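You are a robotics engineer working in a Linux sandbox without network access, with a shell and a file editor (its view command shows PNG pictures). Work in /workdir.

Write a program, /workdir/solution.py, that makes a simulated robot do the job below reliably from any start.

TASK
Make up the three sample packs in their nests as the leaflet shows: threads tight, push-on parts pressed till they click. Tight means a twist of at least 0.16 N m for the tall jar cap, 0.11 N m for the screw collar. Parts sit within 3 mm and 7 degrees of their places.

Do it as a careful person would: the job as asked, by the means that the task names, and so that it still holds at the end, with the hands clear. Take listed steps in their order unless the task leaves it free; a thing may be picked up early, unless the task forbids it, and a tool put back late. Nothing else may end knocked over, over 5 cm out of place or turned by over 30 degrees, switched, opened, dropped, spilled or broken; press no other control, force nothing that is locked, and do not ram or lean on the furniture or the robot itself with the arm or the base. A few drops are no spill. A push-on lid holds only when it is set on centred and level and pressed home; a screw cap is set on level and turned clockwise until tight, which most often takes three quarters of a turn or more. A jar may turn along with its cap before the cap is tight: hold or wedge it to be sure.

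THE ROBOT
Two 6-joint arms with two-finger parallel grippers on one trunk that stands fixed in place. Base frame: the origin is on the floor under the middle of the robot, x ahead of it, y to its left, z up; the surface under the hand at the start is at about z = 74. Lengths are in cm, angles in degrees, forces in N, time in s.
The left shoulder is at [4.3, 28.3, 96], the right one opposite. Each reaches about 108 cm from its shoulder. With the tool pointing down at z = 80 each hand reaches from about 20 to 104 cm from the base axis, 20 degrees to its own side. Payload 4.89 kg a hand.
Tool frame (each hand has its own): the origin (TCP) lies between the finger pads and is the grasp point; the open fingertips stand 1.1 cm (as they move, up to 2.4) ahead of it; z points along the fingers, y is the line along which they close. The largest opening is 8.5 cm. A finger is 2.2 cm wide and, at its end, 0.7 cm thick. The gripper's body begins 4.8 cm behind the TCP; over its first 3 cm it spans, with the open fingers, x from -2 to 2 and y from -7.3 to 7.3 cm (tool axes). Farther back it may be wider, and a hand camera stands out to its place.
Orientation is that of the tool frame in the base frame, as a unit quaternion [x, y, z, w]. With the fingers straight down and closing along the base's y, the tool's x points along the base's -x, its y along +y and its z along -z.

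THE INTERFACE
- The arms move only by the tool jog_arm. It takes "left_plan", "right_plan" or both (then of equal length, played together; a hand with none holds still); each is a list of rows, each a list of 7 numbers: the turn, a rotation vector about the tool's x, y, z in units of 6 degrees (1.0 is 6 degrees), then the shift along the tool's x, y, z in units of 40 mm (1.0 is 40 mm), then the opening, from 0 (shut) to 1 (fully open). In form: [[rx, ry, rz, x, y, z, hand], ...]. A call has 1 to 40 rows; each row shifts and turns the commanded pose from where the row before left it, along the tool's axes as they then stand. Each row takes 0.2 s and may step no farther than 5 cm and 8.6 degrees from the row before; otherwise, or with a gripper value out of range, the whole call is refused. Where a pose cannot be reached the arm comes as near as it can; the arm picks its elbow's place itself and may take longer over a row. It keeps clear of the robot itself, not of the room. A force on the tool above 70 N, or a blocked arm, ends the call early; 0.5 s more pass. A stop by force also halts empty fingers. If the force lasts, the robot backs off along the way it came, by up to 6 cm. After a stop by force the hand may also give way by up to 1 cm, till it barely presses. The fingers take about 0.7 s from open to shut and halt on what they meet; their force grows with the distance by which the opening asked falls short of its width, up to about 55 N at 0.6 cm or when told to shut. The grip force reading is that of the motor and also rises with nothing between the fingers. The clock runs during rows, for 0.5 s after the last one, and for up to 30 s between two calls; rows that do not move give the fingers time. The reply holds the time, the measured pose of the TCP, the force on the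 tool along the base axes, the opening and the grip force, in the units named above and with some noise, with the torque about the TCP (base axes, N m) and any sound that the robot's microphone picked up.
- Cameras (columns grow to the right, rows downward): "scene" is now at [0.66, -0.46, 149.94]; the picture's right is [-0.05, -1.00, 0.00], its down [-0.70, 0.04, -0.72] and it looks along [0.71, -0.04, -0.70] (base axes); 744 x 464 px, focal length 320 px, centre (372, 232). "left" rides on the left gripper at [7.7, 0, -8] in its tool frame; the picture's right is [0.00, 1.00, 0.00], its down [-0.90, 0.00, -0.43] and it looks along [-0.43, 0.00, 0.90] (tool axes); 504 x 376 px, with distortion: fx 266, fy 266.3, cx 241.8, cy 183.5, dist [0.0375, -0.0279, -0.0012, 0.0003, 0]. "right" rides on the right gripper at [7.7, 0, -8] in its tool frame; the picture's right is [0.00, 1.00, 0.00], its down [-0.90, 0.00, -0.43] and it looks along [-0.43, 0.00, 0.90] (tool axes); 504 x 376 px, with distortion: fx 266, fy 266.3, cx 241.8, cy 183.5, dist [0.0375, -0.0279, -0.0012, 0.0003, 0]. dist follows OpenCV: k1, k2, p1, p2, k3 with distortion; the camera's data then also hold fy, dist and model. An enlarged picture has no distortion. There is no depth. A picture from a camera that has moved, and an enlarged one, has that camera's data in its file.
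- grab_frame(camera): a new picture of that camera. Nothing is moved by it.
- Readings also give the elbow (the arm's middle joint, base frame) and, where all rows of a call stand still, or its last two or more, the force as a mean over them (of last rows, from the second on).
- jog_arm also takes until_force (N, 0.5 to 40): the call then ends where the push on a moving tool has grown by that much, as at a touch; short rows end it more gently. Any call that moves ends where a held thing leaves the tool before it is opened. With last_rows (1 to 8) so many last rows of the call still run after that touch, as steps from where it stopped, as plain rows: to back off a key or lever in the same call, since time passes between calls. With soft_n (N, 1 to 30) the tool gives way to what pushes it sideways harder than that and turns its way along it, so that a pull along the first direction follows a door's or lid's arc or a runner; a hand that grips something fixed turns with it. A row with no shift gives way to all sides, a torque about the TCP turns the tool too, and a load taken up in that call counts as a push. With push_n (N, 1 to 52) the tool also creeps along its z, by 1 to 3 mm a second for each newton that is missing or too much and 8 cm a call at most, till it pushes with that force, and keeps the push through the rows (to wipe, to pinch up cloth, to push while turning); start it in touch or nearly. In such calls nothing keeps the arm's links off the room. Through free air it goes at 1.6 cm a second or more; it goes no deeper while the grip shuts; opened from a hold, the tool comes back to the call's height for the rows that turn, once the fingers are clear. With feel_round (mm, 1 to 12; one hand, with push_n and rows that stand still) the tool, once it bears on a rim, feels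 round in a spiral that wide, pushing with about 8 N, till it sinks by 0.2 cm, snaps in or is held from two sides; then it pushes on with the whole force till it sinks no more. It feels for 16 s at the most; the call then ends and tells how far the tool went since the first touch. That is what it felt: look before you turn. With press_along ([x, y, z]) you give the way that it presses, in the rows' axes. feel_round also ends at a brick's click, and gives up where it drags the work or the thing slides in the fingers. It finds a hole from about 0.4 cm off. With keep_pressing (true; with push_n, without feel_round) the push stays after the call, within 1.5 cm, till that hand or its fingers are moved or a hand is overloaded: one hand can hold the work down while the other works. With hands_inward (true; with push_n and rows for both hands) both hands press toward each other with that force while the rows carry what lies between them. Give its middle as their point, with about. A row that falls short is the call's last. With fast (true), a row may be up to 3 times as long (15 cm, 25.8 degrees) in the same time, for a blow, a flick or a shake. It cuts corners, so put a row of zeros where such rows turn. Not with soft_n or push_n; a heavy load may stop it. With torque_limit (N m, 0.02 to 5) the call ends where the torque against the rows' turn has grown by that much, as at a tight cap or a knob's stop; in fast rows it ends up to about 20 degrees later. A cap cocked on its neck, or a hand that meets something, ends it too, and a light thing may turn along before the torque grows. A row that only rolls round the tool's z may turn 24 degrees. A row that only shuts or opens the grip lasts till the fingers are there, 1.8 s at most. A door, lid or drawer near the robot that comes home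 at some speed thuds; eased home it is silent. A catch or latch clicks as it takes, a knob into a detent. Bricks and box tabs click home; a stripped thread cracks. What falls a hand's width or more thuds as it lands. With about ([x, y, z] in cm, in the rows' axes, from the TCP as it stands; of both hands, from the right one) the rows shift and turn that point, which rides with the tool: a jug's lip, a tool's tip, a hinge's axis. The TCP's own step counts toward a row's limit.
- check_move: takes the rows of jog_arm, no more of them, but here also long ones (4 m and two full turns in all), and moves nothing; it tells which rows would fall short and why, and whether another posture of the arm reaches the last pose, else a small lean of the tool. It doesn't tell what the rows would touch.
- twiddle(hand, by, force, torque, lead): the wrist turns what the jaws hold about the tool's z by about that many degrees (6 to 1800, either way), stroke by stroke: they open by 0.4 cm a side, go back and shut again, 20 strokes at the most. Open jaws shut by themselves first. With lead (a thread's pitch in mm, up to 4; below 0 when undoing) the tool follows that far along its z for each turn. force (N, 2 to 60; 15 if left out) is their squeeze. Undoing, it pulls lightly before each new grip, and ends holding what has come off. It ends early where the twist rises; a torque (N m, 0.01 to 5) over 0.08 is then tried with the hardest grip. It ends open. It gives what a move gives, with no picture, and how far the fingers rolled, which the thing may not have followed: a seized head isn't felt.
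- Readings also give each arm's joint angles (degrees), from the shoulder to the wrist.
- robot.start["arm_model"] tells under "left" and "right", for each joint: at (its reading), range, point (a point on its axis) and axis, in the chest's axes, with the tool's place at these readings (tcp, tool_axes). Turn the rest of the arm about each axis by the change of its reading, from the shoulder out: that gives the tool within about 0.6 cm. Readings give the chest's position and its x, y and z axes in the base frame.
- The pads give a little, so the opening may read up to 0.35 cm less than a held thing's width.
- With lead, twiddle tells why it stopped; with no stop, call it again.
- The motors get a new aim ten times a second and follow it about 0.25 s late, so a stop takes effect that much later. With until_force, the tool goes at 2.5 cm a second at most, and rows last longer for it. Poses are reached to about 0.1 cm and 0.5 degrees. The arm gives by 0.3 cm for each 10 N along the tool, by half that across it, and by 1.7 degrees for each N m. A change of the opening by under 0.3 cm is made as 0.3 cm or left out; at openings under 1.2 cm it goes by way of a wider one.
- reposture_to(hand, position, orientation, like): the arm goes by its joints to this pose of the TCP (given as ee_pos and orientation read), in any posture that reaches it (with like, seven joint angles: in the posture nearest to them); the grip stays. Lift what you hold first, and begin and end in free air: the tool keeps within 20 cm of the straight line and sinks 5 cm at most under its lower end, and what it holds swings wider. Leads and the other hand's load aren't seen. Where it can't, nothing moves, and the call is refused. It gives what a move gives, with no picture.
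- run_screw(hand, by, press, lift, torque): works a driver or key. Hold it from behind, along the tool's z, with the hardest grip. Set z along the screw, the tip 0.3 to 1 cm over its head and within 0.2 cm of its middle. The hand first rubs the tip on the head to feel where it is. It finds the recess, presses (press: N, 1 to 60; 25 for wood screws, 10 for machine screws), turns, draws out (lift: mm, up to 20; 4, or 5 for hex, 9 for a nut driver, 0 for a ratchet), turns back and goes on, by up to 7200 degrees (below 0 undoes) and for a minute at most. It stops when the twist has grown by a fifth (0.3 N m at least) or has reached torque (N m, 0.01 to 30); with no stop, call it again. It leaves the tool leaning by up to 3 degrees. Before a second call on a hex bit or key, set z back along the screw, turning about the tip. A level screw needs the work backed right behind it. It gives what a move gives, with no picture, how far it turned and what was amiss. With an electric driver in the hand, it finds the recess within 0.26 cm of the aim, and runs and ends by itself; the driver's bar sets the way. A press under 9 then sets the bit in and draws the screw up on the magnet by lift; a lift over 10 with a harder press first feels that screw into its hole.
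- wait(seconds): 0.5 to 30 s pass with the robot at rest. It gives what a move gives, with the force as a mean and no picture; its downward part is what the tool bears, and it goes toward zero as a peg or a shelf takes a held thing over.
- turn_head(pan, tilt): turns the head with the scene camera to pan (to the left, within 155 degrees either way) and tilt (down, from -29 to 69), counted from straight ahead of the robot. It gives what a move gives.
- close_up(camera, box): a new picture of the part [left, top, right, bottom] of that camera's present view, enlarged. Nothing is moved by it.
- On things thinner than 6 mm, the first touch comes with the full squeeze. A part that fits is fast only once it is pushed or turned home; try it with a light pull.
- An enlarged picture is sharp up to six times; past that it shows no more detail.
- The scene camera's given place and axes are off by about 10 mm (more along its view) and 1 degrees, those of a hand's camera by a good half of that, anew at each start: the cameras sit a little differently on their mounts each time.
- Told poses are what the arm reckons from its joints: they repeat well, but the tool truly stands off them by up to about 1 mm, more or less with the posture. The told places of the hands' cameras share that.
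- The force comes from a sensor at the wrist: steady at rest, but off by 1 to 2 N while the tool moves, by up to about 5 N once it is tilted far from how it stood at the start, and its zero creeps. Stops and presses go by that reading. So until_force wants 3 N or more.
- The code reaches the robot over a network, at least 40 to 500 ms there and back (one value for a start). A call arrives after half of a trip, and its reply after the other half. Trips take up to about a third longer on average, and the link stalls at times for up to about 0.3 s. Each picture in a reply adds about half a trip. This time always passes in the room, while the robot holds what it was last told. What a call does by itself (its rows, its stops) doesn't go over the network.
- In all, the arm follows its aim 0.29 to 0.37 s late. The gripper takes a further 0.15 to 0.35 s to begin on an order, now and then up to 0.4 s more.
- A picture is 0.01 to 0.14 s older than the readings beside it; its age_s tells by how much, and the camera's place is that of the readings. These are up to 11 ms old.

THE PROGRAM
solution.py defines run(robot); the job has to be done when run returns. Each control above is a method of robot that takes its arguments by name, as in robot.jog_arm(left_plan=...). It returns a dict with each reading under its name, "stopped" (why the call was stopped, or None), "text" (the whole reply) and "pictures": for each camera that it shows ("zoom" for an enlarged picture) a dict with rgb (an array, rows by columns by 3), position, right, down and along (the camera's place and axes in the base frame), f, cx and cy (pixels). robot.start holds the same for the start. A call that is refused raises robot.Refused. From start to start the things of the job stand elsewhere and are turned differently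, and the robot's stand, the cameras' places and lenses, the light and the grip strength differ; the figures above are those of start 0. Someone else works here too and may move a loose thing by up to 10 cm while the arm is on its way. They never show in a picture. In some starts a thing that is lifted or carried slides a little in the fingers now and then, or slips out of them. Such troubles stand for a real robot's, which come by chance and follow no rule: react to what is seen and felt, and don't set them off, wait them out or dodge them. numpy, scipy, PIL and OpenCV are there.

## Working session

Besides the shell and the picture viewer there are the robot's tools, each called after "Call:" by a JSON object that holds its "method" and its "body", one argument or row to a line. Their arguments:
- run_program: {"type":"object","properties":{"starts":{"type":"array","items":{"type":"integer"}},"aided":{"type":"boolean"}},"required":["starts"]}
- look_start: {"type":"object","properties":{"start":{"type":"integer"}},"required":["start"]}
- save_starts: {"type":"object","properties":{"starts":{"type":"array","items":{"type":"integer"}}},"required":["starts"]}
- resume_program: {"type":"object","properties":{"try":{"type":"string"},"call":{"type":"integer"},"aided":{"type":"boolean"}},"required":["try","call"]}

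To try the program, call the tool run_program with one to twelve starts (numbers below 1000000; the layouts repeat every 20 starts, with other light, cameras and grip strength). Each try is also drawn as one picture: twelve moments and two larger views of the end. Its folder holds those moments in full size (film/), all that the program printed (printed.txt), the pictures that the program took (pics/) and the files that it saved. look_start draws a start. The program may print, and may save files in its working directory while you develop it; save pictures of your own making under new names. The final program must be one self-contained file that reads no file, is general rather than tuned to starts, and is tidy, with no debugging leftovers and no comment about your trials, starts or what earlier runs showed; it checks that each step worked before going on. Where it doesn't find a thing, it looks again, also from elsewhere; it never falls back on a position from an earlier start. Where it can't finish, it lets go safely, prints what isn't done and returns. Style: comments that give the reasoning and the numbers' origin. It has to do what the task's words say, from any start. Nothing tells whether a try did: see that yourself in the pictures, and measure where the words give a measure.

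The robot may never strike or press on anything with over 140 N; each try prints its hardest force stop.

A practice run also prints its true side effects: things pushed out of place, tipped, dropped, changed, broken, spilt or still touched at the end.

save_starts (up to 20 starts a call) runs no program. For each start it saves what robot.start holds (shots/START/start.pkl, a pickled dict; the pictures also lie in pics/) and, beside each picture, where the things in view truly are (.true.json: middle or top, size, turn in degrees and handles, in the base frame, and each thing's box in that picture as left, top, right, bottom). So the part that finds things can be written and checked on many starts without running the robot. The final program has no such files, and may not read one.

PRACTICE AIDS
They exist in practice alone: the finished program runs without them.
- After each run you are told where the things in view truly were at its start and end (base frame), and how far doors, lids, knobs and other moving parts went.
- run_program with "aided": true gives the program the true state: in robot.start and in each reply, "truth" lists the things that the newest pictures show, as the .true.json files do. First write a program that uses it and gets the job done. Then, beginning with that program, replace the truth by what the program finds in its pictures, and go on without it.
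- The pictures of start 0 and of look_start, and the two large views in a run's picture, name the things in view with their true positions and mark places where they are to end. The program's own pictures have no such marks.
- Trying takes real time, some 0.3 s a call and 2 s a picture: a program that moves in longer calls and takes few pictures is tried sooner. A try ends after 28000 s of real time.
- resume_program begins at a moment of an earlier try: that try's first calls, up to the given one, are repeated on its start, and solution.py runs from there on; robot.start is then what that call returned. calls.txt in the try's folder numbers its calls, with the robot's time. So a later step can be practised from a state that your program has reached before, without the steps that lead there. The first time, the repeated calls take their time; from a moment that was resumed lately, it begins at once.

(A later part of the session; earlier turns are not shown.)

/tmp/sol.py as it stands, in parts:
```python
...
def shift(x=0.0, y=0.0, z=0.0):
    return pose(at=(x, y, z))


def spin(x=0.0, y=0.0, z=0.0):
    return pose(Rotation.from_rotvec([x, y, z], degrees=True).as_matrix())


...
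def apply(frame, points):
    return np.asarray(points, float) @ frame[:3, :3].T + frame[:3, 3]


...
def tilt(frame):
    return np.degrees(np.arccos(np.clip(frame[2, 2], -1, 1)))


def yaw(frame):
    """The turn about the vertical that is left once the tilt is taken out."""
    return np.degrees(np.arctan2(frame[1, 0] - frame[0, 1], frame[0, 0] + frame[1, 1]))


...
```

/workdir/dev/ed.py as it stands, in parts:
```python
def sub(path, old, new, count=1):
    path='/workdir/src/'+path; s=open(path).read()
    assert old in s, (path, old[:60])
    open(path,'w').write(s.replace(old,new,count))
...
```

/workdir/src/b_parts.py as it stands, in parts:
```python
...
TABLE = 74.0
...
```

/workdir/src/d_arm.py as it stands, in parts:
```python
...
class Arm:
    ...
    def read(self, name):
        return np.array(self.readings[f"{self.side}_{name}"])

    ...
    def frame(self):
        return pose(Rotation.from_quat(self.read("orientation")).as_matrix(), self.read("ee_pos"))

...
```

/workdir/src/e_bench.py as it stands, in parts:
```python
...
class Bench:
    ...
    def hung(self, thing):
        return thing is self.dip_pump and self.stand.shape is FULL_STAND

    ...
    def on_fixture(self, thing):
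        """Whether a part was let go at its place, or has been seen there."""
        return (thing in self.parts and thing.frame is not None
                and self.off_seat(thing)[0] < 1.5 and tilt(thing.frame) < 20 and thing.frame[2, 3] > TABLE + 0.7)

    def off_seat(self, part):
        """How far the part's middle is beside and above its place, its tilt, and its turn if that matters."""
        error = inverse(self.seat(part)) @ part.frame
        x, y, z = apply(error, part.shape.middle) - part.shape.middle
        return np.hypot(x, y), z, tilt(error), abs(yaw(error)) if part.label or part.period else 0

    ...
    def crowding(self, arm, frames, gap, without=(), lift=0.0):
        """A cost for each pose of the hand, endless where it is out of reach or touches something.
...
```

```bash
cd /workdir && cat src/e_bench.py
```

```text
# ---------------------------------------------------------------------------
# The bench: where things are, and where the hands may go
# ---------------------------------------------------------------------------


class Bench:
    # Maps cover x from 0 to 140 and y from -90 to 90, with x down the rows.
    CELL, CORNER, CELLS = 0.25, np.array([0.0, -90.0]), (560, 720)

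    def __init__(self):
        self.parts = leaflet_parts()
        self.fixture = Thing("fixture", Fixture(), PALE, ("sky", "black"))
        self.leaflet = Thing("leaflet", Board(), ("paper",), ("white",))
        self.stand = Thing("dip tube stand", FULL_STAND, PALE, ("sky",))
        self.dip_pump = next(part for part in self.parts if part.shape is DIP_PUMP)
        self.held = None
        self.mat = np.zeros(self.CELLS, np.uint8)
        self.ground = np.zeros(self.CELLS, np.float32)

    def cells(self, points):
        return (points[..., 1::-1] - self.CORNER[::-1]) / self.CELL

    def at(self, chart, points):
        column, row = np.moveaxis(np.int32(self.cells(points) + 0.5), -1, 0)
        return chart[np.clip(row, 0, self.CELLS[0] - 1), np.clip(column, 0, self.CELLS[1] - 1)]

    def seat(self, part):
        """The part's pose once it is fitted."""
        return self.fixture.frame @ shift(y=part.nest * Fixture.PITCH, z=Fixture.FLOOR + part.seat)

    def pack(self, part):
        return [other for other in self.parts if other.fitted and other.nest == part.nest]

    def hung(self, thing):
        return thing is self.dip_pump and self.stand.shape is FULL_STAND

    def placed(self):
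        """Everything whose place on the bench is known."""
        things = [self.fixture, self.leaflet, self.stand, *self.parts]
        return [thing for thing in things if thing.frame is not None and thing is not self.held]

    def over_fixture(self, spot):
        return (abs(apply(inverse(self.fixture.frame), spot)[:2]) < (4.6, 14.5)).all()

    def on_fixture(self, thing):
        """Whether a part was let go at its place, or has been seen there."""
        return (thing in self.parts and thing.frame is not None
                and self.off_seat(thing)[0] < 1.5 and tilt(thing.frame) < 20 and thing.frame[2, 3] > TABLE + 0.7)

    def off_seat(self, part):
        """How far the part's middle is beside and above its place, its tilt, and its turn if that matters."""
        error = inverse(self.seat(part)) @ part.frame
        x, y, z = apply(error, part.shape.middle) - part.shape.middle
        return np.hypot(x, y), z, tilt(error), abs(yaw(error)) if part.label or part.period else 0

    def caught(self, part):
        """Whether a cap or push-on part is down on its pack, which lifting it might take along."""
        beside, above, slant, _ = self.off_seat(part)
        return bool(part.clicks or part.twist) and beside < 0.4 and abs(above) < part.short + 0.35 and slant < 8

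    def sits(self, part):
        """The task allows 3 mm and 7 degrees; the limits here leave room for the camera's error.

        A part that is down at its height is centred by its seat, so the sideways limit is only coarse.
        """
        beside, above, slant, turn = self.off_seat(part)
        fast = part.home or not (part.clicks or part.twist)
        return fast and beside < 0.45 and abs(above) < 0.27 and slant < 4.5 and turn < 4

    def read_layout(self, view):
        """Finds the fixture, the leaflet and the free mat in a view of the whole bench."""
        for thing in (self.fixture, self.leaflet):
            found = view.candidates(thing, [shift(z=TABLE) @ spin(z=a) for a in range(-40, 41, 2)])
            frame, score = max(found, key=lambda entry: entry[1], default=(None, 0))
            thing.frame = frame if score > 0.45 else None
        if self.fixture.frame is None:
            raise Trouble("the fixture is not in sight")
        rows, columns = np.indices(self.CELLS)
        pixels = view.project(np.dstack([rows * self.CELL, columns * self.CELL + self.CORNER[1], 0 * rows + TABLE]))
        mat = np.uint8(view.pick(view.showing(("mat",)), pixels))
        count, patches, stats, _ = cv2.connectedComponentsWithStats(mat)
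        paint(self.mat, np.argwhere(patches == 1 + stats[1:, cv2.CC_STAT_AREA].argmax())[:, ::-1], 1)
        # What hides the mat's rear part over more than a part's width is a bin (7.5 cm high),
        # unless it is the leaflet; the partition rises behind the mat.
        other = self.mat & ~mat & (rows * self.CELL > self.fixture.frame[0, 3])
        for thing in (self.fixture, self.leaflet):
            if thing.frame is not None:
                other &= ~view.pick(view.outline(thing.shape.slices(thing.frame), 2.0), pixels)
        bins = cv2.morphologyEx(np.uint8(other), cv2.MORPH_OPEN, np.ones((20, 36), np.uint8))
        self.ground = np.float32(grow(bins, 1 / self.CELL)) * (TABLE + 8)
        self.ground[np.nonzero(self.mat.any(1))[0].max() - int(3 / self.CELL):] = TABLE + 50

    def loose(self):
        return [thing for thing in (self.stand, *self.parts)
                if not (thing is self.held or self.hung(thing) or self.on_fixture(thing))]

    def mask(self, view, wanted):
        """Blinds a view to the packs, and to fixture and leaflet where pale: pale parts look the same."""
        for thing in self.placed():
            if thing not in self.loose() and not self.hung(thing) and thing is not wanted:
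                pale = view.showing(PALE) if thing in (self.fixture, self.leaflet) else 1
                view.blind |= view.outline(thing.shape.slices(thing.frame), 0.6) & pale
        return view

    def observe(self, views, wanted=None):
        """Updates the places of the loose things on the mat; returns those that were seen."""
        found = []
        for view in views:
            self.mask(view, wanted)
            for thing in self.loose():
                for frame, score in view.candidates(thing, thing.rests()):
                    found.append((score + self.likelihood(thing, frame, view, thing is wanted), thing, frame, view))
        seen = []
        for score, thing, frame, view in sorted(found, key=lambda entry: -entry[0]):
            # A label or the pod's cream looks like a small white part; the better match has it.
            beyond = view.eye + 1.5 * (apply(frame, [thing.shape.middle]) - view.eye)
            taken = any(other.shape.hides(other.frame, beyond, view.eye)[0] for other in seen)
            if score > 0.42 and thing not in seen and not taken:
                thing.frame = frame
                seen.append(thing)
        if self.hung(self.dip_pump) and self.stand in seen:
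            self.dip_pump.frame = self.stand.frame @ HUNG
            seen.append(self.dip_pump)
        return seen

    def likelihood(self, thing, frame, view, wanted):
        """What to add to a match's score for where it puts the thing."""
        spot = apply(frame, thing.shape.middle)
        if not self.at(self.mat, spot) or self.at(self.ground, spot):
            return -1
        if self.leaflet.frame is not None:
            # The leaflet's own drawings show the same parts.
            if view.pick(view.outline(self.leaflet.shape.slices(self.leaflet.frame), 0), view.project(frame[:3, 3])):
                return -1
        if thing.frame is None:
            return 0
        way = np.linalg.norm((spot - apply(thing.frame, thing.shape.middle))[:2])
        if way < 2.5 and not thing.upset:
            return 0.1
        # Someone may have moved it by 10 cm; what fell may have rolled anywhere.
        return -1 if way > 13 and not thing.upset else 0 if wanted else -0.3

    def heights(self, without=()):
        """The height of whatever stands on each cell of the bench."""
        chart = np.zeros(self.CELLS, np.float32)
        pieces = [piece for thing in self.placed() if thing not in without
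                  for piece in thing.shape.slices(thing.frame)]
        for piece in sorted(pieces, key=lambda piece: piece[:, 2].max()):
            paint(chart, self.cells(piece), float(piece[:, 2].max()))
        return np.maximum(chart, self.ground)

    def crowding(self, arm, frames, gap, without=(), lift=0.0):
        """A cost for each pose of the hand, endless where it is out of reach or touches something.

        The hand also has to reach `lift` cm above the pose. Returns the costs and the joint angles.
        """
        frames = np.array(frames)
        joints, reached = arm.solve(frames)
        if lift:
            reached &= arm.solve(shift(z=lift) @ frames)[1]
        points, chart = arm.outside(frames, joints, hand_points(gap)), self.heights(without)
        costs = np.where(reached & (points[..., 2].min(1) > TABLE + 0.15), 0, np.inf)
        for room, cost in ((1.5, 1), (0.9, 3), (0.4, np.inf)):
            near = self.at(grow(chart, room / self.CELL), points) + room / 2 > points[..., 2]
            costs[near.any(1)] += cost
        return costs, joints

    def route(self, arm, goal, points):
        """Poses from where the hand is to `goal`: up, across and down, no higher than it has to be.

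        If the straight way leads over the leaflet, one that bows towards the robot is taken.
        """
        start, end = arm.frame, arm.solve([goal])[0][0]
        chart = np.maximum(grow(self.heights(), 2.0 / self.CELL), TABLE)
        routes = []
        for bow in (0, 8, 16, 24):
            # Steps of 1.5 cm or 2.7 degrees; every third pose makes one row.
            count = 3 * int(max((apart(start, goal) + 2 * bow) / 4.5, abs(end - arm.joints)[3:].max() / 8.1) + 1)
            share = np.linspace(0, 1, count + 1)[:, None]
            frames = arm.forward(arm.joints + share * (end - arm.joints))[0]
            frames[:, :3, 3] = start[:3, 3] + share * (goal - start)[:3, 3] - 4 * share * (1 - share) * [bow, 0, 0]
            frames[0], frames[-1] = start, goal
            outside = arm.outside(frames, arm.solve(frames)[0], points)
            z = frames[:, 2, 3] + np.maximum((self.at(chart, outside) + 1.2 - outside[..., 2]).max(1), 0)
            z = (z - 1.0 * abs(np.arange(count + 1)[:, None] - np.arange(count + 1))).max(1)
            frames[:, 2, 3] = np.minimum(np.maximum.accumulate(z), np.maximum.accumulate(z[::-1])[::-1])
            if arm.solve(frames[1:])[1].all():
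                climb = max(z.max() - max(start[2, 3], goal[2, 3], TABLE + 18), 0)
                routes.append((3 * climb + bow, frames))
                if climb < 1:
                    break
        if not routes:
            raise Trouble(f"no clear way for the {arm.side} arm")
        frames = min(routes, key=lambda entry: entry[0])[1]
        # The arm lags its aim; a row of rest keeps it from cutting the corners.
        return [frames[0]] * 2 + list(frames[::3]) + [frames[-1], goal]

    def room(self, part):
        """For each cell, how far it is to the mat's edge or to anything but this part."""
        free = np.uint8(self.heights([part]) == 0) & self.mat
        return cv2.distanceTransform(free, cv2.DIST_L2, 3) * self.CELL

    def free_spots(self, part, arms, count):
        """Places on the mat along a part's way that these arms reach with ease and where a hand has room."""
        spots = np.array([(x, y, TABLE) for x in range(36, 90, 3) for y in range(-60, 61, 3)], float)
        costs = 8 * np.maximum(10 - self.at(self.room(part), spots), 0)
        for end in (part.frame, self.seat(part)):
            costs += np.linalg.norm((spots - end[:3, 3])[:, :2], axis=1) / 2
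        for arm in arms:
            costs += 4 * np.maximum(abs(np.linalg.norm((spots - arm.hinges[0])[:, :2], axis=1) - 62) - 12, 0)
        chosen = []
        for _ in range(count):
            chosen.append(spots[costs.argmin()])
            costs[np.linalg.norm(spots - chosen[-1], axis=1) < 8] = np.inf
        return chosen
```

```bash
cd /workdir && head -c 28000 src/f_job.py
```

```text
# ---------------------------------------------------------------------------
# The job
# ---------------------------------------------------------------------------


@dataclass
class Plan:
    """How a part is taken, and where it goes: to its seat if `final`, else to a better spot on the mat."""

    arm: Arm
    grip: np.ndarray
    width: float
    opening: float
    goal: np.ndarray
    final: bool


class Job:
    def __init__(self, robot):
        self.robot, self.readings, self.bench = robot, dict(robot.start), Bench()
        self.arms = [Arm(robot, self.readings, side) for side in ("left", "right")]
        self.active = None
        self.scene_error = np.eye(4)

    # ----- moving about

    def travel(self, arm, goal, opening=None):
        """Takes the hand to a pose, clear of all that is known; the other arm makes room first."""
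        if self.active not in (None, arm):
            self.park()
        self.active = arm
        opening = arm.opening if opening is None else opening
        points = [hand_points(float(arm.read("finger_gap"))), hand_points(opening)]
        if arm.load:
            points[1] = apply(arm.hold, arm.load.shape.points[::3])
        route = self.bench.route(arm, goal, np.vstack(points))
        if opening != arm.opening and arm.miss(route[0]) > 1.5:
            # The fingers keep still until they are up among nothing.
            arm.move(route[:1], step=2.5)
        arm.opening = opening
        arm.move(route)

    @staticmethod
    def parking(arm):
        """Beside the bench's near corner: out of the other arm's way and of the head's view."""
        return shift(42, 54 * arm.sign, TABLE + 30) @ DOWN

    def park(self):
        if self.active:
            self.travel(self.active, self.parking(self.active), OPEN)
            self.active = None

    def aim(self, arm, target, turns, angle, distances):
        """Brings the hand's camera to look at a point, `angle` off the vertical.

        `turns` are the sides to look from (0 is the robot's); turns and distances come best first.
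        """
        frames, costs = [], []
        chart = self.bench.heights([thing for thing in self.bench.placed() if apart(thing.frame, shift(*target)) < 3])
        for (i, turn), (j, distance), lean in product(enumerate(turns), enumerate(distances), (0, 10, 20)):
            # Leaning the fingers away from the robot gains reach.
            frame = spin(y=-lean) @ spin(z=turn) @ DOWN
            ray = apply(spin(z=turn) @ spin(y=-angle), (0, 0, -1))
            camera, sight = frame @ arm.mount, target - np.arange(4, distance)[:, None] * ray
            if camera[:3, 2] @ ray > np.cos(np.radians(27)) and (self.bench.at(chart, sight) < sight[:, 2]).all():
                frames.append(shift(*target - distance * ray - camera[:3, 3]) @ frame)
                costs.append(2 * i + j + lean / 8)
        if not frames:
            return False
        costs = costs + 10 * self.bench.crowding(arm, frames, OPEN, lift=1.0)[0]
        if costs.min() >= 30:
            return False
        self.travel(arm, frames[costs.argmin()], OPEN)
        return True

    def arms_for(self, spot):
        """Both arms, first the one whose shoulder is nearer."""
        return sorted(self.arms, key=lambda arm: np.linalg.norm((spot - arm.hinges[0])[:2]))

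    # ----- finding things

    def scene_views(self):
        """The whole bench from the head, and six enlargements that overlap by more than a part."""
        lens = self.robot.grab_frame(camera="scene")["pictures"]["scene"]
        pictures = [lens]
        for x, y in product((50, 86), (42, 0, -42)):
            corners = np.array(list(product((x - 21, x + 21), (y - 25, y + 25), (TABLE, TABLE + 8))))
            pictures.append(enlarge(self.robot, "scene", lens, camera_frame(lens), corners))
        return pictures

    def read_scene(self, pictures, layout=False):
        views = [View(picture, self.scene_error @ camera_frame(picture)) for picture in pictures]
        if layout:
            self.bench.read_layout(views[0])
        return self.bench.observe(views[1:])

    def survey(self):
        """Finds everything from the head, then puts all three cameras right on the fixture."""
        for arm in self.arms:
            arm.move([shift(z=TABLE + 30 - arm.frame[2, 3]) @ arm.frame, self.parking(arm)])
        for pan, head_tilt in ((0, 48), (10, 42), (-10, 54)):
            self.readings.update(self.robot.turn_head(pan=pan, tilt=head_tilt))
            pictures = self.scene_views()
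            try:
                self.read_scene(pictures, layout=True)
                break
            except Trouble as trouble:
                print(f"looking again: {trouble}")
        else:
            raise Trouble("the fixture was not found")
        from_head = self.bench.fixture.frame
        for arm in self.arms[::-1]:
            self.calibrate(arm)
        # The head camera's error of a degree shifts the whole bench by some 2 cm.
        fixture = self.bench.fixture.frame
        self.scene_error = shift(*(fixture - from_head)[:2, 3])
        for thing in self.bench.placed():
            thing.frame = None
        self.read_scene(pictures, layout=True)
        self.bench.fixture.frame = fixture

    def calibrate(self, arm):
        """Finds how the camera truly sits on the hand, and the fixture's pose, from views all round it."""
        fixture, views, poses = self.bench.fixture, [], []
        points, tangents = fixture.shape.lines
        # Nine unknowns: the camera's shift and turn on its mount, the fixture's x, y and yaw.
        values, spread = np.zeros(9), np.array([0.6] * 6 + [3.0] * 3)

        def placed(values):
            return fixture.frame @ shift(*values[6:8]) @ spin(z=values[8])

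        def camera(view):
            return lambda values: inverse(placed(values)) @ view.frame @ nudge(values[:6])

        def misses(values):
            pixels = [view.project(points, camera(view)(values)) - view.project(apply(frame, points))
                      for view, frame in zip(views, poses)]
            return np.r_[np.ravel(pixels), 10 * values / spread]

        for turn, distance in ((0, 30), (-40, 26), (-80, 22), (0, 20), (40, 26), (80, 22)):
            middle = apply(placed(values), (0, 0, Fixture.TOP))
            if not self.aim(arm, middle, [turn, 0.8 * turn], 25, [distance, distance + 3]):
                continue
            view = arm.look(middle, 12)
            # Each view starts from where those before it put the fixture; the first, from its silhouette.
            frame = view.frame @ inverse(camera(view)(values))
            if not views:
                for changes in ([shift(z=z / 2) for z in range(-5, 6)], [spin(z=a) for a in range(-4, 5)]):
                    frame = max((view.match(fixture, frame @ c, 5) for c in changes), key=lambda entry: entry[1])[0]
            for doubt in (0.2, 0.5, 1.0):
                found = measure([view], fixture.shape, frame, doubt * np.array([1, 1, 1, 0.7, 0.7, 1.5]), tries=4000)[0]
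                found, share = measure([view], fixture.shape, found, [0.1, 0.1, 0.2, 0.7, 0.7, 0.5])
                # A true fit bears out over 0.8 of the edges, a false one up to 0.65.
                if share > 0.72:
                    views.append(view)
                    poses.append(found)
                    values = least_squares(misses, values).x
                    break
        if len(views) < 3:
            raise Trouble(f"the {arm.side} camera does not make out the fixture")
        seen = [view.sees(apply(frame, points)) for view, frame in zip(views, poses)]
        sights = [(view, points[s], tangents[s], camera(view)) for view, s in zip(views, seen)]
        values, share = fit_edges(sights, values, spread, [4, 3, 2, 2])
        if share < 0.5:
            raise Trouble(f"the views of the {arm.side} camera do not agree")
        arm.mount, fixture.frame = arm.mount @ nudge(values[:6]), placed(values)

    def look_round(self, spot, part):
        """Looks down on the mat round a spot, wide enough for a part moved by 10 cm."""
        arm = self.arms_for(spot)[0]
        if not self.aim(arm, spot, [0, 30, -30, 60, -60], 20, [26, 30, 22]):
            return False
        view = arm.look(spot, 16)
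        sought = self.bench.stand if self.bench.hung(part) else part
        if part not in self.bench.observe([view], sought):
            return False
        if part.upset and sought is part:
            return self.study(arm, part)
        part.frame, share = self.remeasure(view, part, part.frame, 0.2, 8)
        return share > 0.55

    def study(self, arm, part):
        """Settles how a fallen part lies, from close views down on it and onto both its ends."""
        bench, shape, views, fits = self.bench, part.shape, [], []
        middle = apply(part.frame, shape.middle)
        along = wrap(yaw(part.frame) + 90, 180) if 45 < tilt(part.frame) < 135 else 70
        for turn, angle in ((0, 5), (along, 40), (wrap(along + 180), 40)):
            if self.aim(arm, middle, turn + np.array([0, 20, -20, 40, -40, 60, -60]), angle, [20, 23, 26]):
                views.append(bench.mask(arm.look(middle, shape.size + 2), part))
                if len(views) == 1:
                    part.frame = views[0].match(part, part.frame, 4)[0]
                    middle = apply(part.frame, shape.middle)
        if not views:
            return False
        # It may have landed on the fixture's blocks or in a pocket.
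        levels = (0, Fixture.FLOOR, Fixture.TOP) if bench.over_fixture(middle) else (0,)
        guesses = []
        for rest, level in product(part.rests(), levels):
            frame, score = views[0].match(part, shift(*middle[:2], level) @ rest, 2)
            guesses.append((score + sum(view.match(part, frame, 0.3)[1] for view in views[1:]), frame))
        tried = []
        for score, frame in sorted(guesses, key=lambda entry: -entry[0]):
            if len(tried) < 8 and all(frame[:3, 2] @ other[:3, 2] < 0.9 for other in tried):
                tried.append(frame)
                for doubt in (1, 0.3):
                    frame, share = measure(views, shape, frame, doubt * np.array([0.3, 0.3, 0.3, 7, 7, 7]), tries=2000)
                # An open end shows more edges than a shut one, so it is their number that counts.
                count = sum(len(shape.edges(frame, view.eye)[0]) for view in views)
                fits.append((count * (share - 0.55), frame))
        evidence, part.frame = max(fits, key=lambda entry: entry[0])
        return evidence > 0

    def look_at_seat(self, part):
        """Measures a part that was let go on or over its pack; False if it is not there."""
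        seat = self.bench.seat(part)
        nearer, turned = self.arms_for(seat[:3, 3])[0], spin(z=yaw(inverse(seat) @ part.frame))
        # The barrel's wall dims the piston too much; that is looked at down the bore.
        angle, distances = (0, [20, 22, 24]) if part.shape is PISTON else (38, [17, 19, 22, 25])
        for arm, turns in ((self.active or nearer, [0, 15, -15]), (nearer, [50, -50, 30, -30])):
            if not self.aim(arm, apply(seat, part.shape.middle), yaw(seat) + np.array(turns), angle, distances):
                continue
            frames = [seat @ turned @ shift(z=height) for height in (0, part.short, part.entry)]
            view = arm.look([apply(frame, part.shape.points) for frame in frames], 0.7)
            for frame in frames:
                frame, share = self.remeasure(view, part, frame, 0.1, 2)
                if share > 0.6:
                    front = view.label(part) if part.label else 0
                    part.frame, part.front_known = frame @ spin(z=front or 0), front is not None
                    return True
        return False

    def remeasure(self, view, part, frame, way, turn):
        """A part's pose from its edges, given about how far off and turned `frame` may be."""
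        bench, lying = self.bench, tilt(frame) > 10
        spread = [way, way, 0.07, 0, 0, turn if part.period or lying else 0]
        behind = [bench.stand] if bench.hung(part) else []
        if bench.on_fixture(part):
            spread[2:5], behind = (0.15, 1.5, 1.5), [bench.fixture, *bench.pack(part)]
        elif part.upset:
            spread[2:5] = 0.1, 3, 3
        return measure([view], part.shape, frame, spread, behind=behind)

    def confirm(self, arm, part):
        """Measures the part once more from where the hand is; returns the view if it shows the part."""
        view = arm.look(apply(part.frame, part.shape.points), 1.0)
        frame, share = self.remeasure(view, part, part.frame, 0.15, 3)
        if share < 0.5:
            return None
        part.frame = frame
        return view

    def find(self, part):
        """Looks where the part was, then over the whole bench from the head, then patch by patch."""
        def look_there():
            return part.frame is not None and self.look_round(apply(part.frame, part.shape.middle), part)

        def forget():
            part.frame, part.upset = None, True
            if self.bench.hung(part):
                self.bench.stand.frame = None

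        part.front_known = False
        if self.bench.on_fixture(part):
            if self.look_at_seat(part):
                return
            part.upset = True
        if part.upset and part.frame is not None and not self.bench.hung(part):
            part.frame = shift(*apply(part.frame, part.shape.middle)[:2], TABLE)
        if look_there():
            return
        forget()
        self.park()
        self.read_scene(self.scene_views())
        if look_there():
            return
        for y, x in product((12, 38, -12, -38), (45, 66, 87)):
            forget()
            if self.look_round(np.array([x, y, TABLE]), part) and look_there():
                return
        raise Trouble(f"the {part.name} is nowhere to be seen")

    def find_front(self, arm, part):
        """Looks at a container from side after side until its label shows, and turns its frame to it."""
        def look_from(side):
            target = apply(part.frame, (0, 0, np.mean(part.label[:2])))
            turns = yaw(part.frame) + side + np.array([0, 15, -15, 30, -30])
            view = self.aim(arm, target, turns, 38, [17, 19, 22, 25]) and self.confirm(arm, part)
            if view:
                return view.label(part)
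            unseen.append(side)
            return None

        part.frame, unseen = part.frame @ spin(z=-90 * round(yaw(part.frame) / 90)), []
        for side in (0, 90, -90, 180):
            front = look_from(side)
            if front is not None:
                # Seen at a slant, a label that bends round a part gives its place only to 4 degrees.
                closer = look_from(front) if abs(wrap(front - side)) > 50 and not part.period else None
                front = front if closer is None else closer
                break
        else:
            # It is taken to be on a side that the arm could not get round to; the nest will show.
            front = unseen[-1] if unseen else 0
        part.frame, part.front_known = part.frame @ spin(z=front), True

    # ----- taking and setting down

    def plan(self, part):
        """Prefers a straight grip from above that also seats the part; else finds a stop on the way."""
        bench, arms, upright = self.bench, self.arms_for(part.frame[:3, 3]), tilt(part.frame) < 15
        any_turn = range(0, 360, 15)
        # A spout is held across its nose, or along it if it lies on its side.
        nose = [turn + more for turn in ((0, 180) if upright else (0, 90, 180, 270)) for more in (0, 15, -15)]
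        turns = {0: any_turn, 90: (0, 90, 180, 270), 360: nose}[part.period]
        straight = [(*part.grip(turn, 0, back), back)
                    for turn in turns for back in ((0, 0.8) if part.label else (0,)) if upright]
        leaning = [(*part.grip(turn, lean, back), back)
                   for turn in turns for lean in range(-175, 180, 10) for back in (0, 0.3, 0.6)]
        seats = [bench.seat(part) @ spin(z=turn) for turn in ([0] if part.label or part.period else any_turn)]
        seating = [(arm, straight, seats, True) for arm in arms]
        righting, shifting = [], []
        for arm in arms:
            spots = bench.free_spots(part, [arm, self.arms_for(seats[0][:3, 3])[0]], 2)
            # Half a turn is too much for one grip: an upturned part is let go on its side, and tips.
            lie = part.lying(spin(x=80 * (tilt(part.frame) > 110)))
            goals = [shift(*spot) @ spin(z=turn) @ lie for spot in spots for turn in range(0, 360, 30)]
            # The dip pump cannot stand on its tube, and it needs no push: any grip will seat it.
            righting.append((arm, leaning, seats[::2], True) if part is bench.dip_pump
                            else (arm, straight + leaning, goals, False))
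            # A hand that rights a part leans low over its top end, so that end is laid towards the robot.
            heading = np.degrees(np.arctan2(part.frame[1, 2], part.frame[0, 2]))
            goals = [shift(*spot) @ part.lying(spin(z=turn - heading) @ pose(part.frame[:3, :3]))
                     for spot in spots for turn in (150, 180, 210)]
            shifting.append((arm, leaning, goals, False))
        cramped = not upright and bench.at(bench.room(part), apply(part.frame, part.shape.middle)) < 7
        for option in seating + (shifting + righting if cramped else righting + shifting):
            plan = self.best_plan(part, *option)
            if plan:
                return plan
        raise Trouble(f"no grip on the {part.name} is free and in reach")

    def best_plan(self, part, arm, grips, goals, final):
        def slant(frames):
            return np.array([180 - tilt(frame) for frame in frames])

        # The pads have to stand upright, and a hand that leans by more than 55 degrees meets the bench.
        grips = [grip for grip in grips if abs((part.frame @ grip[0])[2, 1]) < 0.3
                 and slant([part.frame @ grip[0], goals[0] @ grip[0]]).max() < 57]
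        if not grips:
            return None
        own = [part, self.bench.stand] if self.bench.hung(part) else [part, *self.bench.pack(part)]
        width, picks = max(grip[1] for grip in grips), np.array([part.frame @ grip[0] for grip in grips])
        # 0.8 cm of play on each side, or half that where the part stands close to others.
        for opening in (width + 1.6, width + 0.8):
            costs, joints = self.bench.crowding(arm, picks, opening, own, lift=4.0)
            costs += (slant(picks) / 25 + 8 * abs(picks[:, 2, 1]) + [2 * grip[2] for grip in grips]
                      + abs(joints - arm.joints)[:, 5] / 300)
            pairs = [(i, goal) for i in np.argsort(costs)[:30] if costs[i] < np.inf for goal in goals]
            if not pairs:
                continue
            chosen = [i for i, _ in pairs]
            puts = [shift(z=part.short * final) @ goal @ grips[i][0] for i, goal in pairs]
            lift = part.entry - part.short + 2 if final else 4.0
            totals, ends = self.bench.crowding(arm, puts, width + 1.0, own, lift)
            totals += costs[chosen] + slant(puts) / 25 + abs(ends - joints[chosen])[:, 5] / 200
            # The camera sees most from the robot's side, and the arm has most room there.
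            totals += abs(ends[:, 5]) / 300
            if totals.min() < np.inf:
                i, goal = pairs[totals.argmin()]
                return Plan(arm, grips[i][0], grips[i][1], opening, goal, final)
        return None

    def take(self, arm, part, plan):
        """Measures the part once more from just above, then lowers the fingers round it and shuts them."""
        def over(height):
            return shift(z=height) @ part.frame @ plan.grip

        top = apply(part.frame, part.shape.points)[:, 2].max()
        clear = top + 1.0 - apply(over(0), hand_points(plan.opening))[:, 2].min()
        self.travel(arm, over(clear), plan.opening)
        if not self.confirm(arm, part):
            raise Trouble(f"the {part.name} is not where it was")
        arm.move([over(clear - 0.5)], step=1.0)
        if arm.follow([over(0)], step=0.45, until_force=8) and arm.miss(over(0)) > 0.3:
            part.upset = True
            raise Trouble(f"the fingers met something beside the {part.name}")
        arm.trim(over(0))
        # Shutting pushes the part to the middle between the pads.
        hold = inverse(arm.frame) @ part.frame
        hold[1, 3] -= (hold @ plan.grip)[1, 3]
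        arm.jaws(0)
        # The pads give: the opening reads up to 0.35 cm under the width.
        if not -0.45 < arm.read("finger_gap") - plan.width < 0.25:
            part.upset = True
            raise Trouble(f"the fingers did not shut on the {part.name}")
        arm.load, arm.hold, arm.width, self.bench.held = part, hold, arm.read("finger_gap"), part
        if self.bench.hung(part):
            self.bench.stand.shape = STAND

    def check_hold(self, arm, view):
        """Measures the part in the fingers; it may have slid along them or swung between them."""
        part, tool = arm.load, arm.frame
        turn = 1.0 if part.period else 0
        slid, share = measure([view], part.shape, tool @ arm.hold, [0.06, 0.03, 0.25, 0, 0.3, turn], tool)
        swung, better = measure([view], part.shape, tool @ arm.hold, [0.2, 0.03, 0.4, 0, 7, turn], tool)
        # A small part shows its tilt only to some 2 degrees, so a swing has to fit clearly better.
        if better > share + 0.15:
            slid, share = swung, better
        if share > 0.45:
            arm.hold = inverse(tool) @ slid
        return share > 0.45

    def release(self, arm):
        """Opens just enough to come free, and draws the fingers up past the part's top."""
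        part = arm.load
        part.frame, arm.load, self.bench.held = arm.frame @ arm.hold, None, None
        arm.jaws(float(arm.read("finger_gap")) + 1.0)
        top = apply(part.frame, part.shape.points)[:, 2].max()
        rise = top + 1.0 - apply(arm.frame, hand_points(arm.opening))[:, 2].min()
        goal = shift(z=max(rise, 1.0)) @ arm.frame
        # Coming off a pressed part can read as its loss and end the first call.
        arm.follow([goal], step=1.5)
        if arm.miss(goal) > 0.5:
            arm.move([goal], step=1.5)

    def set_down(self, arm, goal):
        part = arm.load
        self.travel(arm, shift(z=2) @ goal @ inverse(arm.hold))
        self.check_hold(arm, arm.look(apply(arm.frame @ arm.hold, part.shape.points), 1.0))
        arm.move([shift(z=1.2) @ goal @ inverse(arm.hold)], step=1.0)
        self.lower(arm)
        part.upset = tilt(goal) > 5

    def lower(self, arm):
        """Lowers the load, or else the fingertips, until they touch, and lets go."""
        way = apply(arm.frame, hand_points(arm.width))[:, 2].min() - TABLE
        arm.follow([shift(z=-way) @ arm.frame], step=0.25, until_force=4)
        self.release(arm)

    # ----- fitting

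    def line_up(self, arm, goal):
        """Measures the held part and its seat in one picture, so that the arm's own errors cancel."""
        part, bench = arm.load, self.bench
        mouth = apply(goal, (0, 0, part.entry))
        rim = mouth + 2.5 * np.array([(1, 1, 0), (1, -1, 0), (-1, 1, 0), (-1, -1, 0), (0, 0, -1.2)])
        view = arm.look(np.vstack([apply(arm.frame @ arm.hold, part.shape.points), rim]), 0.7)
        self.check_hold(arm, view)
        part.frame = arm.frame @ arm.hold
        below = Group(bench.pack(part) or [bench.fixture], mouth)
        moved, share = measure([view], below, np.eye(4), [0.08, 0.08, 0.03, 0, 0, 0], behind=[part])
        seat = bench.seat(part)
        return shift(*(seat - goal)[:3, 3] + (share > 0.4) * moved[:3, 3] * [1, 1, 0]) @ goal

    def insert(self, arm, goal):
        """Lowers the part until it meets resistance; True if that is where it should be."""
        part = arm.load

        def tool(height):
            return shift(z=height) @ goal @ inverse(arm.hold)

        def left():
            return (arm.frame @ arm.hold)[2, 3] - goal[2, 3] - part.short

        arm.move([tool(part.entry + 0.5)], step=1.0)
        arm.trim(tool(part.entry + 0.5))
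        # A leaning hand's finger corners reach the rim 1.5 cm sooner.
        allowed = 0.33 + 1.5 * (tilt(tool(0)) < 170)
        # A chamfer that guides the part adds some newtons of drag, so a stop is tried again harder.
        for force in (5, 12):
            arm.follow([tool(part.short - 0.35)], step=0.25, until_force=force)
            if left() < allowed:
                return True
        arm.rest(3, push_n=10, feel_round=3)
        arm.follow([shift(z=-max(left(), 0) - 0.3) @ arm.frame], step=0.25, until_force=8)
        return left() < allowed

    def press(self, arm):
        """Pushes, harder each time, until the part clicks; push fits take up to 45 N."""
        for force in (20, 35, 50):
            if not arm.clicked:
                arm.rest(8, push_n=force)
        return arm.clicked

    def press_top(self, arm, part):
        """Presses a part home with the shut fingertips, where it slid in the grip or was let go early."""
        top = apply(part.frame, (0, 0, part.shape.height))
        frames = [shift(*top) @ spin(z=turn) @ DOWN @ shift(z=-tip(0) - 0.8) for turn in (0, 30, -30, 60, -60)]
        costs = self.bench.crowding(arm, frames, 0, [part, *self.bench.pack(part)])[0]
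        above = frames[costs.argmin()]
        self.travel(arm, above, 0)
        arm.trim(above)
        arm.clicked = False
        arm.follow([shift(z=-1.2) @ above], step=0.25, until_force=5)
        # What bears the whole 50 N without a sound had gone home before.
        part.home = self.press(arm) or arm.read("force")[2] > 45
        arm.follow([above], step=1.0)

    def roll_range(self, arm, lowest):
        """How far the hand can roll back and ahead from a pose over a pack, in degrees clockwise."""
        part, rolls = arm.load, np.arange(-340, 341, 10)
        frames = [lowest @ spin(z=roll) for roll in rolls]
        costs = self.bench.crowding(arm, frames, part.width + 1.0, self.bench.pack(part))[0]
        last = arm.joints[5] - arm.axes[5, 2] * rolls
        blocked = (costs == np.inf) | (last < arm.limits[5, 0]) | (last > arm.limits[5, 1])
        return (max(rolls[blocked & (rolls < 0)], default=-350) + 10,
                min(rolls[blocked & (rolls > 0)], default=350) - 10)

    def screw(self, arm, goal):
        """Turns the held cap clockwise, stroke by stroke, until the wrist feels it tight.

        Each stroke begins with a new, upright grip. The pocket keeps the square container from turning along.
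        """
        part, grip = arm.load, arm.load.grip(0)[0]
        lowest = shift(*(arm.frame @ arm.hold)[:2, 3], goal[2, 3]) @ spin(z=yaw(arm.frame @ DOWN)) @ grip
        back, ahead = self.roll_range(arm, lowest)
        roll, turned, drags = 0, 0, []
        # The threads take some two turns; one that takes four has not caught.
        while turned < 1440 and ahead - back > 20:
            arm.load = None
            arm.jaws(part.width + 1.0)
            # A running thread drags with 0.03 N m over what the sensor reads with the fingers open.
            drags.append(arm.read("wrist_torque")[2] + 0.03)
            count = int((roll - back) / 23) + 1
            arm.jog([[0, 0, (back - roll) / count / 6, 0, 0, 0]] * count + [[0] * 6])
            arm.trim(shift(z=part.short / 2) @ lowest @ spin(z=back))
            arm.jaws(0)
            arm.load, arm.hold, roll, step = part, inverse(grip), back, 3
            while roll + step <= ahead:
                arm.jog([[0, 0, step / 6, 0, 0, 0], [0] * 6], push_n=5)
                roll, turned, twist = roll + step, turned + step, arm.read("wrist_torque")[2]
                rise = twist - np.median(drags)
                # With the drag, this is half as much again as the task asks, and short of the thre
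```

```bash
cd /workdir && tail -c +28001 src/f_job.py; cat dev/drop.py dev/wrap.py dev/ed.py dev/load.py
```

```text
ad's end.
                if rise > 1.3 * part.twist:
                    return True
                # The twist rises over the last 30 degrees, so steps of 20 feel it before the hard stop.
                step = 20 if rise < 0.035 else 3
                drags += [twist] * (step == 20)
        return False

    def assemble(self, arm, goal):
        """Brings the held part to its seat, fits it and lets go."""
        part, arm.clicked = arm.load, False
        if not self.bench.caught(part):
            part.home = False
            for _ in range(3):
                self.travel(arm, shift(z=part.entry + 1.3) @ goal @ inverse(arm.hold))
                goal = self.line_up(arm, goal)
                if self.insert(arm, goal):
                    break
            else:
                raise Trouble(f"the {part.name} does not go onto its seat")
        elif part.period:
            arm.trim(arm.frame @ spin(z=yaw(inverse(goal) @ part.frame)))
        if part.twist:
            part.home = self.screw(arm, goal)
        elif part.clicks and not part.home:
            part.home = self.press(arm)
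        self.release(arm)

    def let_go(self):
        """After a mishap: sets down what is still held, and opens the fingers."""
        arm = self.active
        if arm is None:
            return
        part, gap = arm.load, float(arm.read("finger_gap"))
        if part and gap < 0.3:
            # It is looked for under the place where it left the fingers.
            part.frame, part.upset, arm.load, self.bench.held = arm.frame @ arm.hold, True, None, None
        elif part:
            if gap < arm.width - 0.4:
                # It was caught again by a thinner place, and may hang as low as from its very top.
                top = apply(arm.hold, part.shape.points)[:, 2].min()
                arm.hold, arm.width = shift(z=tip(gap) - top) @ arm.hold, gap
            lie = part.lying(pose((arm.frame @ arm.hold)[:3, :3]))
            try:
                self.set_down(arm, shift(*self.bench.free_spots(part, [arm], 1)[0]) @ lie)
            except Trouble:
                arm.width = 0.0
                self.lower(arm)
            part.upset = True
        elif arm.opening == 0 and gap > 0.3:
            arm.jaws(gap + 1.5)

    def fit(self, part):
        """Looks at the part and does what is left to do for it, until a look shows it in its place."""
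        bench, troubles = self.bench, []
        # An upturned part in a tight place takes five rounds; the same trouble four times over will not mend.
        for _ in range(16):
            try:
                self.let_go()
                self.find(part)
                arm = self.arms_for(part.frame[:3, 3])[0]
                if part.label and not part.front_known and tilt(part.frame) < 15:
                    self.find_front(arm, part)
                if bench.sits(part):
                    part.frame, part.fitted = bench.seat(part), True
                    return
                if part.clicks and bench.caught(part) and not part.home:
                    self.press_top(arm, part)
                    continue
                plan = self.plan(part)
                self.take(plan.arm, part, plan)
                (self.assemble if plan.final else self.set_down)(plan.arm, plan.goal)
            except Trouble as trouble:
                print(f"trying again: {trouble}")
                troubles.append(str(trouble))
                if troubles.count(str(trouble)) == 4:
                    return

    def work(self):
        self.survey()
        for part in self.bench.parts:
            before = self.bench.parts[:self.bench.parts.index(part)]
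            if all(other.fitted for other in before if other.nest == part.nest):
                self.fit(part)
        self.park()


def run(robot):
    job = Job(robot)
    try:
        job.work()
    except (Trouble, robot.Refused) as trouble:
        print(f"stopped: {trouble}")
    missing = [part.name for part in job.bench.parts if not part.fitted]
    print("not done: " + ", ".join(missing) if missing else "all three packs are made up")

# ---- dev: lets parts fall while they are carried
_DROP = dict(now=None, done=set(), rng=None, chance=1.0, only=None)
_travel0, _jog0, _init0 = Job.travel, Arm.jog, Job.__init__


def _init(self, robot):
    _init0(self, robot)
    _DROP['rng'] = np.random.default_rng(int(abs(sum(robot.start['left_ee_pos']) * 1000 + robot.start['pictures']['scene']['f'] * 1000 + robot.start['pictures']['left']['f'] * 1000)))


def _travel(self, arm, goal, opening=None):
    if arm.load and arm.load.name not in _DROP['done']:
        _DROP['done'].add(arm.load.name)
        if (arm.load.name in _DROP['only']) if _DROP['only'] else _DROP['rng'].random() < _DROP['chance']:
            arm.move([shift(z=_DROP['rng'].uniform(1, 8)) @ arm.frame])
            _DROP['now'] = _DROP['rng'].uniform(0.15, 0.7)
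    _travel0(self, arm, goal, opening)


def _jog(self, rows, **options):
    if _DROP['now'] is None:
        return _jog0(self, rows, **options)
    k, _DROP['now'] = max(int(len(rows) * _DROP['now']), 3), None
    wide = min((float(self.read('finger_gap')) + 1.2) / OPEN, 1)
    plan = [[*map(float, row), wide if i >= k - 1 else 0.0] for i, row in enumerate(rows[:k + 1])]
    self.readings.update(self.robot.jog_arm(**{f"{self.side}_plan": plan}))
    print(f"DROP {self.load.name} at {self.frame[:3, 3]}")
    self.readings.update(self.robot.jog_arm(**{f"{self.side}_plan": [[0, 0, 0, 0, 0, 0, wide]] * 2}))
    return _jog0(self, [[0] * 6])


Job.travel, Arm.jog, Job.__init__ = _travel, _jog, _init


# ======================= development wrapper (not part of the final program) =======================
import pickle as _pickle, time as _time, traceback as _tb, functools as _ft
np.set_printoptions(precision=2, suppress=True, linewidth=200)
_plain_run = run
_LOG = []
_STATE = dict(truth={}, n=0, depth=0, job=None, t=0.0)
_NOTES = []
_print = print
_TRACE = open('trace.txt', 'w')


def print(*a, **k):
    text = ' '.join(map(str, a))
    if not text.startswith(('[', '  ')):
        _NOTES.append(f"{_STATE['n']}: " + text[-200:])
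    _TRACE.write(text + '\n')
    _TRACE.flush()


def _say(*a):
    print(f"[{_STATE['n']:4d} {_STATE['t']:6.1f}]" + "  " * _STATE['depth'], *a, flush=True)


class _Proxy:
    def __init__(self, robot):
        self._r, self.Refused, self.start = robot, robot.Refused, robot.start
        self._note('start', {}, robot.start)

    def _note(self, name, kw, r):
        slim = dict(r)
        slim['pictures'] = {k: {a: b for a, b in p.items() if a != 'rgb'} for k, p in r.get('pictures', {}).items()}
        _LOG.append((name, kw, slim))
        _STATE['t'] = r.get('time', _STATE['t'])
        for t in r.get('truth') or []:
            _STATE['truth'][t['name']] = t

    def __getattr__(self, name):
        def call(**kw):
            try:
                r = getattr(self._r, name)(**kw)
            except self.Refused as e:
                _STATE['n'] += 1
                _LOG.append((name, kw, str(e)))
                _say('REFUSED', name, e)
                raise
            _STATE['n'] += 1
            self._note(name, kw, r)
            if name == 'jog_arm':
                side = 'left' if 'left_plan' in kw else 'right'
                opt = {k: v for k, v in kw.items() if not k.endswith('_plan')}
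                heard = [l for l in r['text'].split('\n') if 'heard' in l]
                if (opt and opt != {'push_n': 5}) or r['stopped'] or heard:
                    _say('jog', len(kw[side + '_plan']), opt, 'z', r[side + '_ee_pos'][2], 'F', r[side + '_force'], 'Tz', r[side + '_wrist_torque'][2],
                         'gap', r[side + '_finger_gap'], (r['stopped'] or '')[:70], heard or '')
            return r
        return call


def _err(part, frame=None):
    t = _STATE['truth'].get(part.name)
    frame = part.frame if frame is None else frame
    if frame is None:
        return f"{part.name}: none"
    mid = apply(frame, (-0.85 * (part.shape is SPOUT), 0, part.shape.height / 2))
    s = f"{part.name} at {mid} yaw {yaw(frame):.0f} tilt {tilt(frame):.0f}"
    if t:
        s += f" ERR {mid - t['centre']} yaw {wrap(yaw(frame) - t['yaw'] - 90):.0f} truetilt {t['tilt']}"
    return s


def _trace(cls, name, before=None, after=None):
    inner = getattr(cls, name)

    @_ft.wraps(inner)
    def outer(*a, **k):
        if before:
            _say(name, before(*a, **k))
        _STATE['depth'] += 1
        try:
            r = inner(*a, **k)
        finally:
            _STATE['depth'] -= 1
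        if after:
            _say(name, '->', after(r, *a, **k))
        return r
    setattr(cls, name, outer)


def _six(f):
    return np.r_[f[:3, 3], rotvec(f)]


def _hooks():
    exec(open('/dev/null').read())


_trace(Job, 'fit', lambda j, p: '=========== ' + p.name, lambda r, j, p: f"{p.name} fitted={p.fitted}")
_trace(Job, 'survey', None, lambda r, j: '\n      '.join([''] + [_err(p) for p in j.bench.parts]))
_trace(Job, 'calibrate', None, lambda r, j, a: f"{a.side} mount {_six(inverse(inverse(a.home_frame) @ camera_frame(a.lens)) @ a.mount)} fixture {_six(j.bench.fixture.frame)}")
_trace(Job, 'look_round', None, lambda r, j, s, p: f"{r} {_err(p)}")
_trace(Job, 'find_front', None, lambda r, j, a, p: _err(p))
_trace(Job, 'plan', None, lambda r, j, p: f"{r.arm.side} final={r.final} pick yaw {yaw(p.frame @ r.grip @ DOWN):.0f} slant {180 - tilt(p.frame @ r.grip):.0f} put yaw {yaw(r.goal @ r.grip @ DOWN):.0f} slant {180 - tilt(r.goal @ r.grip):.0f} tilt {tilt(r.goal):.0f} open {r.opening:.1f} goal {r.goal[:3, 3]}")
_trace(Job, 'take', None, lambda r, j, a, p, pl: f"{_err(p)} gap {a.read('finger_gap')} hold {_six(a.hold @ DOWN)}")
_trace(Job, 'check_hold', None, lambda r, j, a, v: f"{r} {_err(a.load, a.frame @ a.hold)} hold {a.hold[:3, 3]}")
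_trace(Job, 'line_up', None, lambda r, j, a, g: f"{r[:3, 3] - j.bench.seat(a.load)[:3, 3]}")
_trace(Job, 'insert', None, lambda r, j, a, g: f"{r} left {((a.frame @ a.hold)[:3, 3] - g[:3, 3])}")
_trace(Job, 'press', None, lambda r, j, a, *k: f"{r}")
_trace(Job, 'screw', None, lambda r, j, a, *k: f"{r}")
_trace(Job, 'look_at_seat', None, lambda r, j, p: f"{r} {_err(p)} off seat {np.array(j.bench.off_seat(p))}")
_trace(Job, 'press_top', lambda j, a, p: p.name, lambda r, j, a, p: p.home)
_trace(Job, 'set_down', lambda j, a, g: f"{g[:3, 3]} tilt {tilt(g):.0f}")
_measure0 = measure


def measure(views, shape, f, *a, **k):
    r = _measure0(views, shape, f, *a, **k)
    if len(views) == 1:
        _say(f"measure -> share {r[1]:.2f} moved {r[0][:3, 3] - f[:3, 3]} {rotvec(r[0] @ inverse(f))}")
    return r


_trace(Job, 'study', None, lambda r, j, a, p: f"{r} {_err(p)}")


def run(robot):
    try:
        _plain_run(_Proxy(robot))
    except Exception:
        _tb.print_exc()
        print(_tb.format_exc())
    finally:
        _pickle.dump(_LOG, open('log.pkl', 'wb'))
        _print('\n'.join(_NOTES)[-900:])
def sub(path, old, new, count=1):
    path='/workdir/src/'+path; s=open(path).read()
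    assert old in s, (path, old[:60])
    open(path,'w').write(s.replace(old,new,count))
def between(path, a, b, new):
    path='/workdir/src/'+path; s=open(path).read(); i=s.index(a); j=s.index(b,i) if b else len(s)
    open(path,'w').write(s[:i]+new+s[j:])
import glob,pickle,time,sys
SRC=''.join(open(f).read() for f in sorted(glob.glob('/workdir/src/[a-z]_*.py')))
open('/tmp/sol.py','w').write(SRC)
exec(compile(SRC,'/tmp/sol.py','exec'))
np.set_printoptions(precision=3,suppress=True,linewidth=170)
PAL=np.uint8([(0,70,0),(255,255,255),(220,200,140),(255,120,160),(255,200,0),(130,60,0),(0,220,200),(140,190,255),(40,90,255),(0,0,160),(0,0,0)])
def draw(v,P=None,im=None,col=(255,0,0)):
    if im is None:
        im=np.uint8(v.rgb).copy(); im[v.blind>0]=im[v.blind>0]//2+np.uint8([0,0,90])
    if P is not None:
        for u in v.project(P):
            if abs(u).max()<5000: cv2.circle(im,tuple(np.int32(np.round(u*16))),10,col,-1,cv2.LINE_AA,4)
    return im
def sheet(ims,cols,path='/tmp/a.png',sc=1,flip=True):
    H=max(i.shape[0] for i in ims); W=max(i.shape[1] for i in ims); rows=(len(ims)+cols-1)//cols
    M=np.zeros((rows*H,cols*W,3),np.uint8)
    for k,i in enumerate(ims): M[k//cols*H:k//cols*H+i.shape[0],k%cols*W:k%cols*W+i.shape[1]]=i[::-1,::-1] if flip else i
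    cv2.imwrite(path,cv2.resize(M,None,fx=sc,fy=sc,interpolation=cv2.INTER_AREA)[...,::-1])
def recs(pat):
    return [r for f in sorted(glob.glob(f'/workdir/runs/{pat}/views.pkl')) for r in pickle.load(open(f,'rb'))]
def view_of(r):
    p=dict(r['pic']); p['rgb']=cv2.imread("/workdir/"+r['file'])[...,::-1].copy()
    v=View(p,r['tool']@r['mount']); v.raw=p['rgb']
    v.blind|=v.outline([apply(r['tool'],q) for q in hand_pieces(r['gap'])],0.2)
    return v
def bench_of(r):
    b=Bench()
    for t in [b.fixture,b.leaflet,b.stand,*b.parts]:
        t.frame=r['frames'][t.name]
        if t.name in r['fitted']: t.fitted=True
    return b
def part_of(b,name): return next(p for p in b.parts if p.name==name)
def true_frame(r,part):
    t=r['truth'][part.name]
    R=spin(z=t['yaw']+90)
    return shift(*t['centre'])@R@shift(0.85*(part.shape is SPOUT),0,-part.shape.height/2)
def crop(v,im,P,m=15,size=420):
    u=v.project(P); lo=np.maximum(u.min(0)-m,0).astype(int); hi=(u.max(0)+m).astype(int)
    c=im[lo[1]:hi[1],lo[0]:hi[0]]; s=size/max(c.shape[:2]); return cv2.resize(c,None,fx=s,fy=s,interpolation=cv2.INTER_CUBIC)
_mats={}
def view_of(r):
    p=dict(r['pic']); p['rgb']=cv2.imread("/workdir/"+r['file'])[...,::-1].copy()
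    key=r['run'],r['side']
    if key not in _mats:
        q=[x for x in pickle.load(open('/workdir/'+r['run']+'/views.pkl','rb')) if x['side']==r['side']][0]
        pq=dict(q['pic']); pq['rgb']=cv2.imread("/workdir/"+q['file'])[...,::-1].copy()
        _mats[key]=View(pq,np.eye(4)).mat
    v=View(p,r['tool']@r['mount'],_mats[key]); v.raw=p['rgb']
    v.blind|=v.outline([apply(r['tool'],q) for q in hand_pieces(r['gap'])],0.2)
    return v
```

```bash
cd /workdir && cat > /tmp/e1.py <<'EOF'
exec(open('/workdir/dev/ed.py').read())
sub('f_job.py', '''        evidence, part.frame = max(fits, key=lambda entry: entry[0])
        return evidence > 0
''', '''        evidence, part.frame = max(fits, key=lambda entry: entry[0])
        if evidence > 0 and tilt(part.frame) < 8 and abs(part.frame[2, 3] - TABLE) < 0.3:
            x, y, _ = apply(part.frame, shape.middle)
            part.frame, part.upset = shift(x, y, TABLE) @ spin(z=yaw(part.frame)), False
        return evidence > 0
''')
sub('f_job.py', '''        own = [part, self.bench.stand] if self.bench.hung(part) else [part, *self.bench.pack(part)]
        width''', '''        # What bears the part is no obstacle: the grip is chosen to clear that.
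        bench, pack = self.bench, self.bench.pack(part)
        support = [bench.stand] if bench.hung(part) else pack * bench.on_fixture(part)
        width''')
sub('f_job.py', "costs, joints = self.bench.crowding(arm, picks, opening, own, lift=4.0)", "costs, joints = bench.crowding(arm, picks, opening, [part, *support], lift=4.0)")
sub('f_job.py', "totals, ends = self.bench.crowding(arm, puts, width + 1.0, own, lift)", "totals, ends = bench.crowding(arm, puts, width + 1.0, [part, *pack * final], lift)")
sub('e_bench.py', "        return (thing in self.parts and thing.frame is not None\n                and self.off_seat(thing)[0] < 1.5 and tilt(thing.frame) < 20 and thing.frame[2, 3] > TABLE + 0.7)",
 "        return bool(thing in self.parts and thing.frame is not None and self.off_seat(thing)[0] < 1.5\n                    and tilt(thing.frame) < 20 and thing.frame[2, 3] > TABLE + 0.7)")
EOF
python3 /tmp/e1.py && dev/mk.sh dev/drop.py
```

```text
1863 solution.py
```

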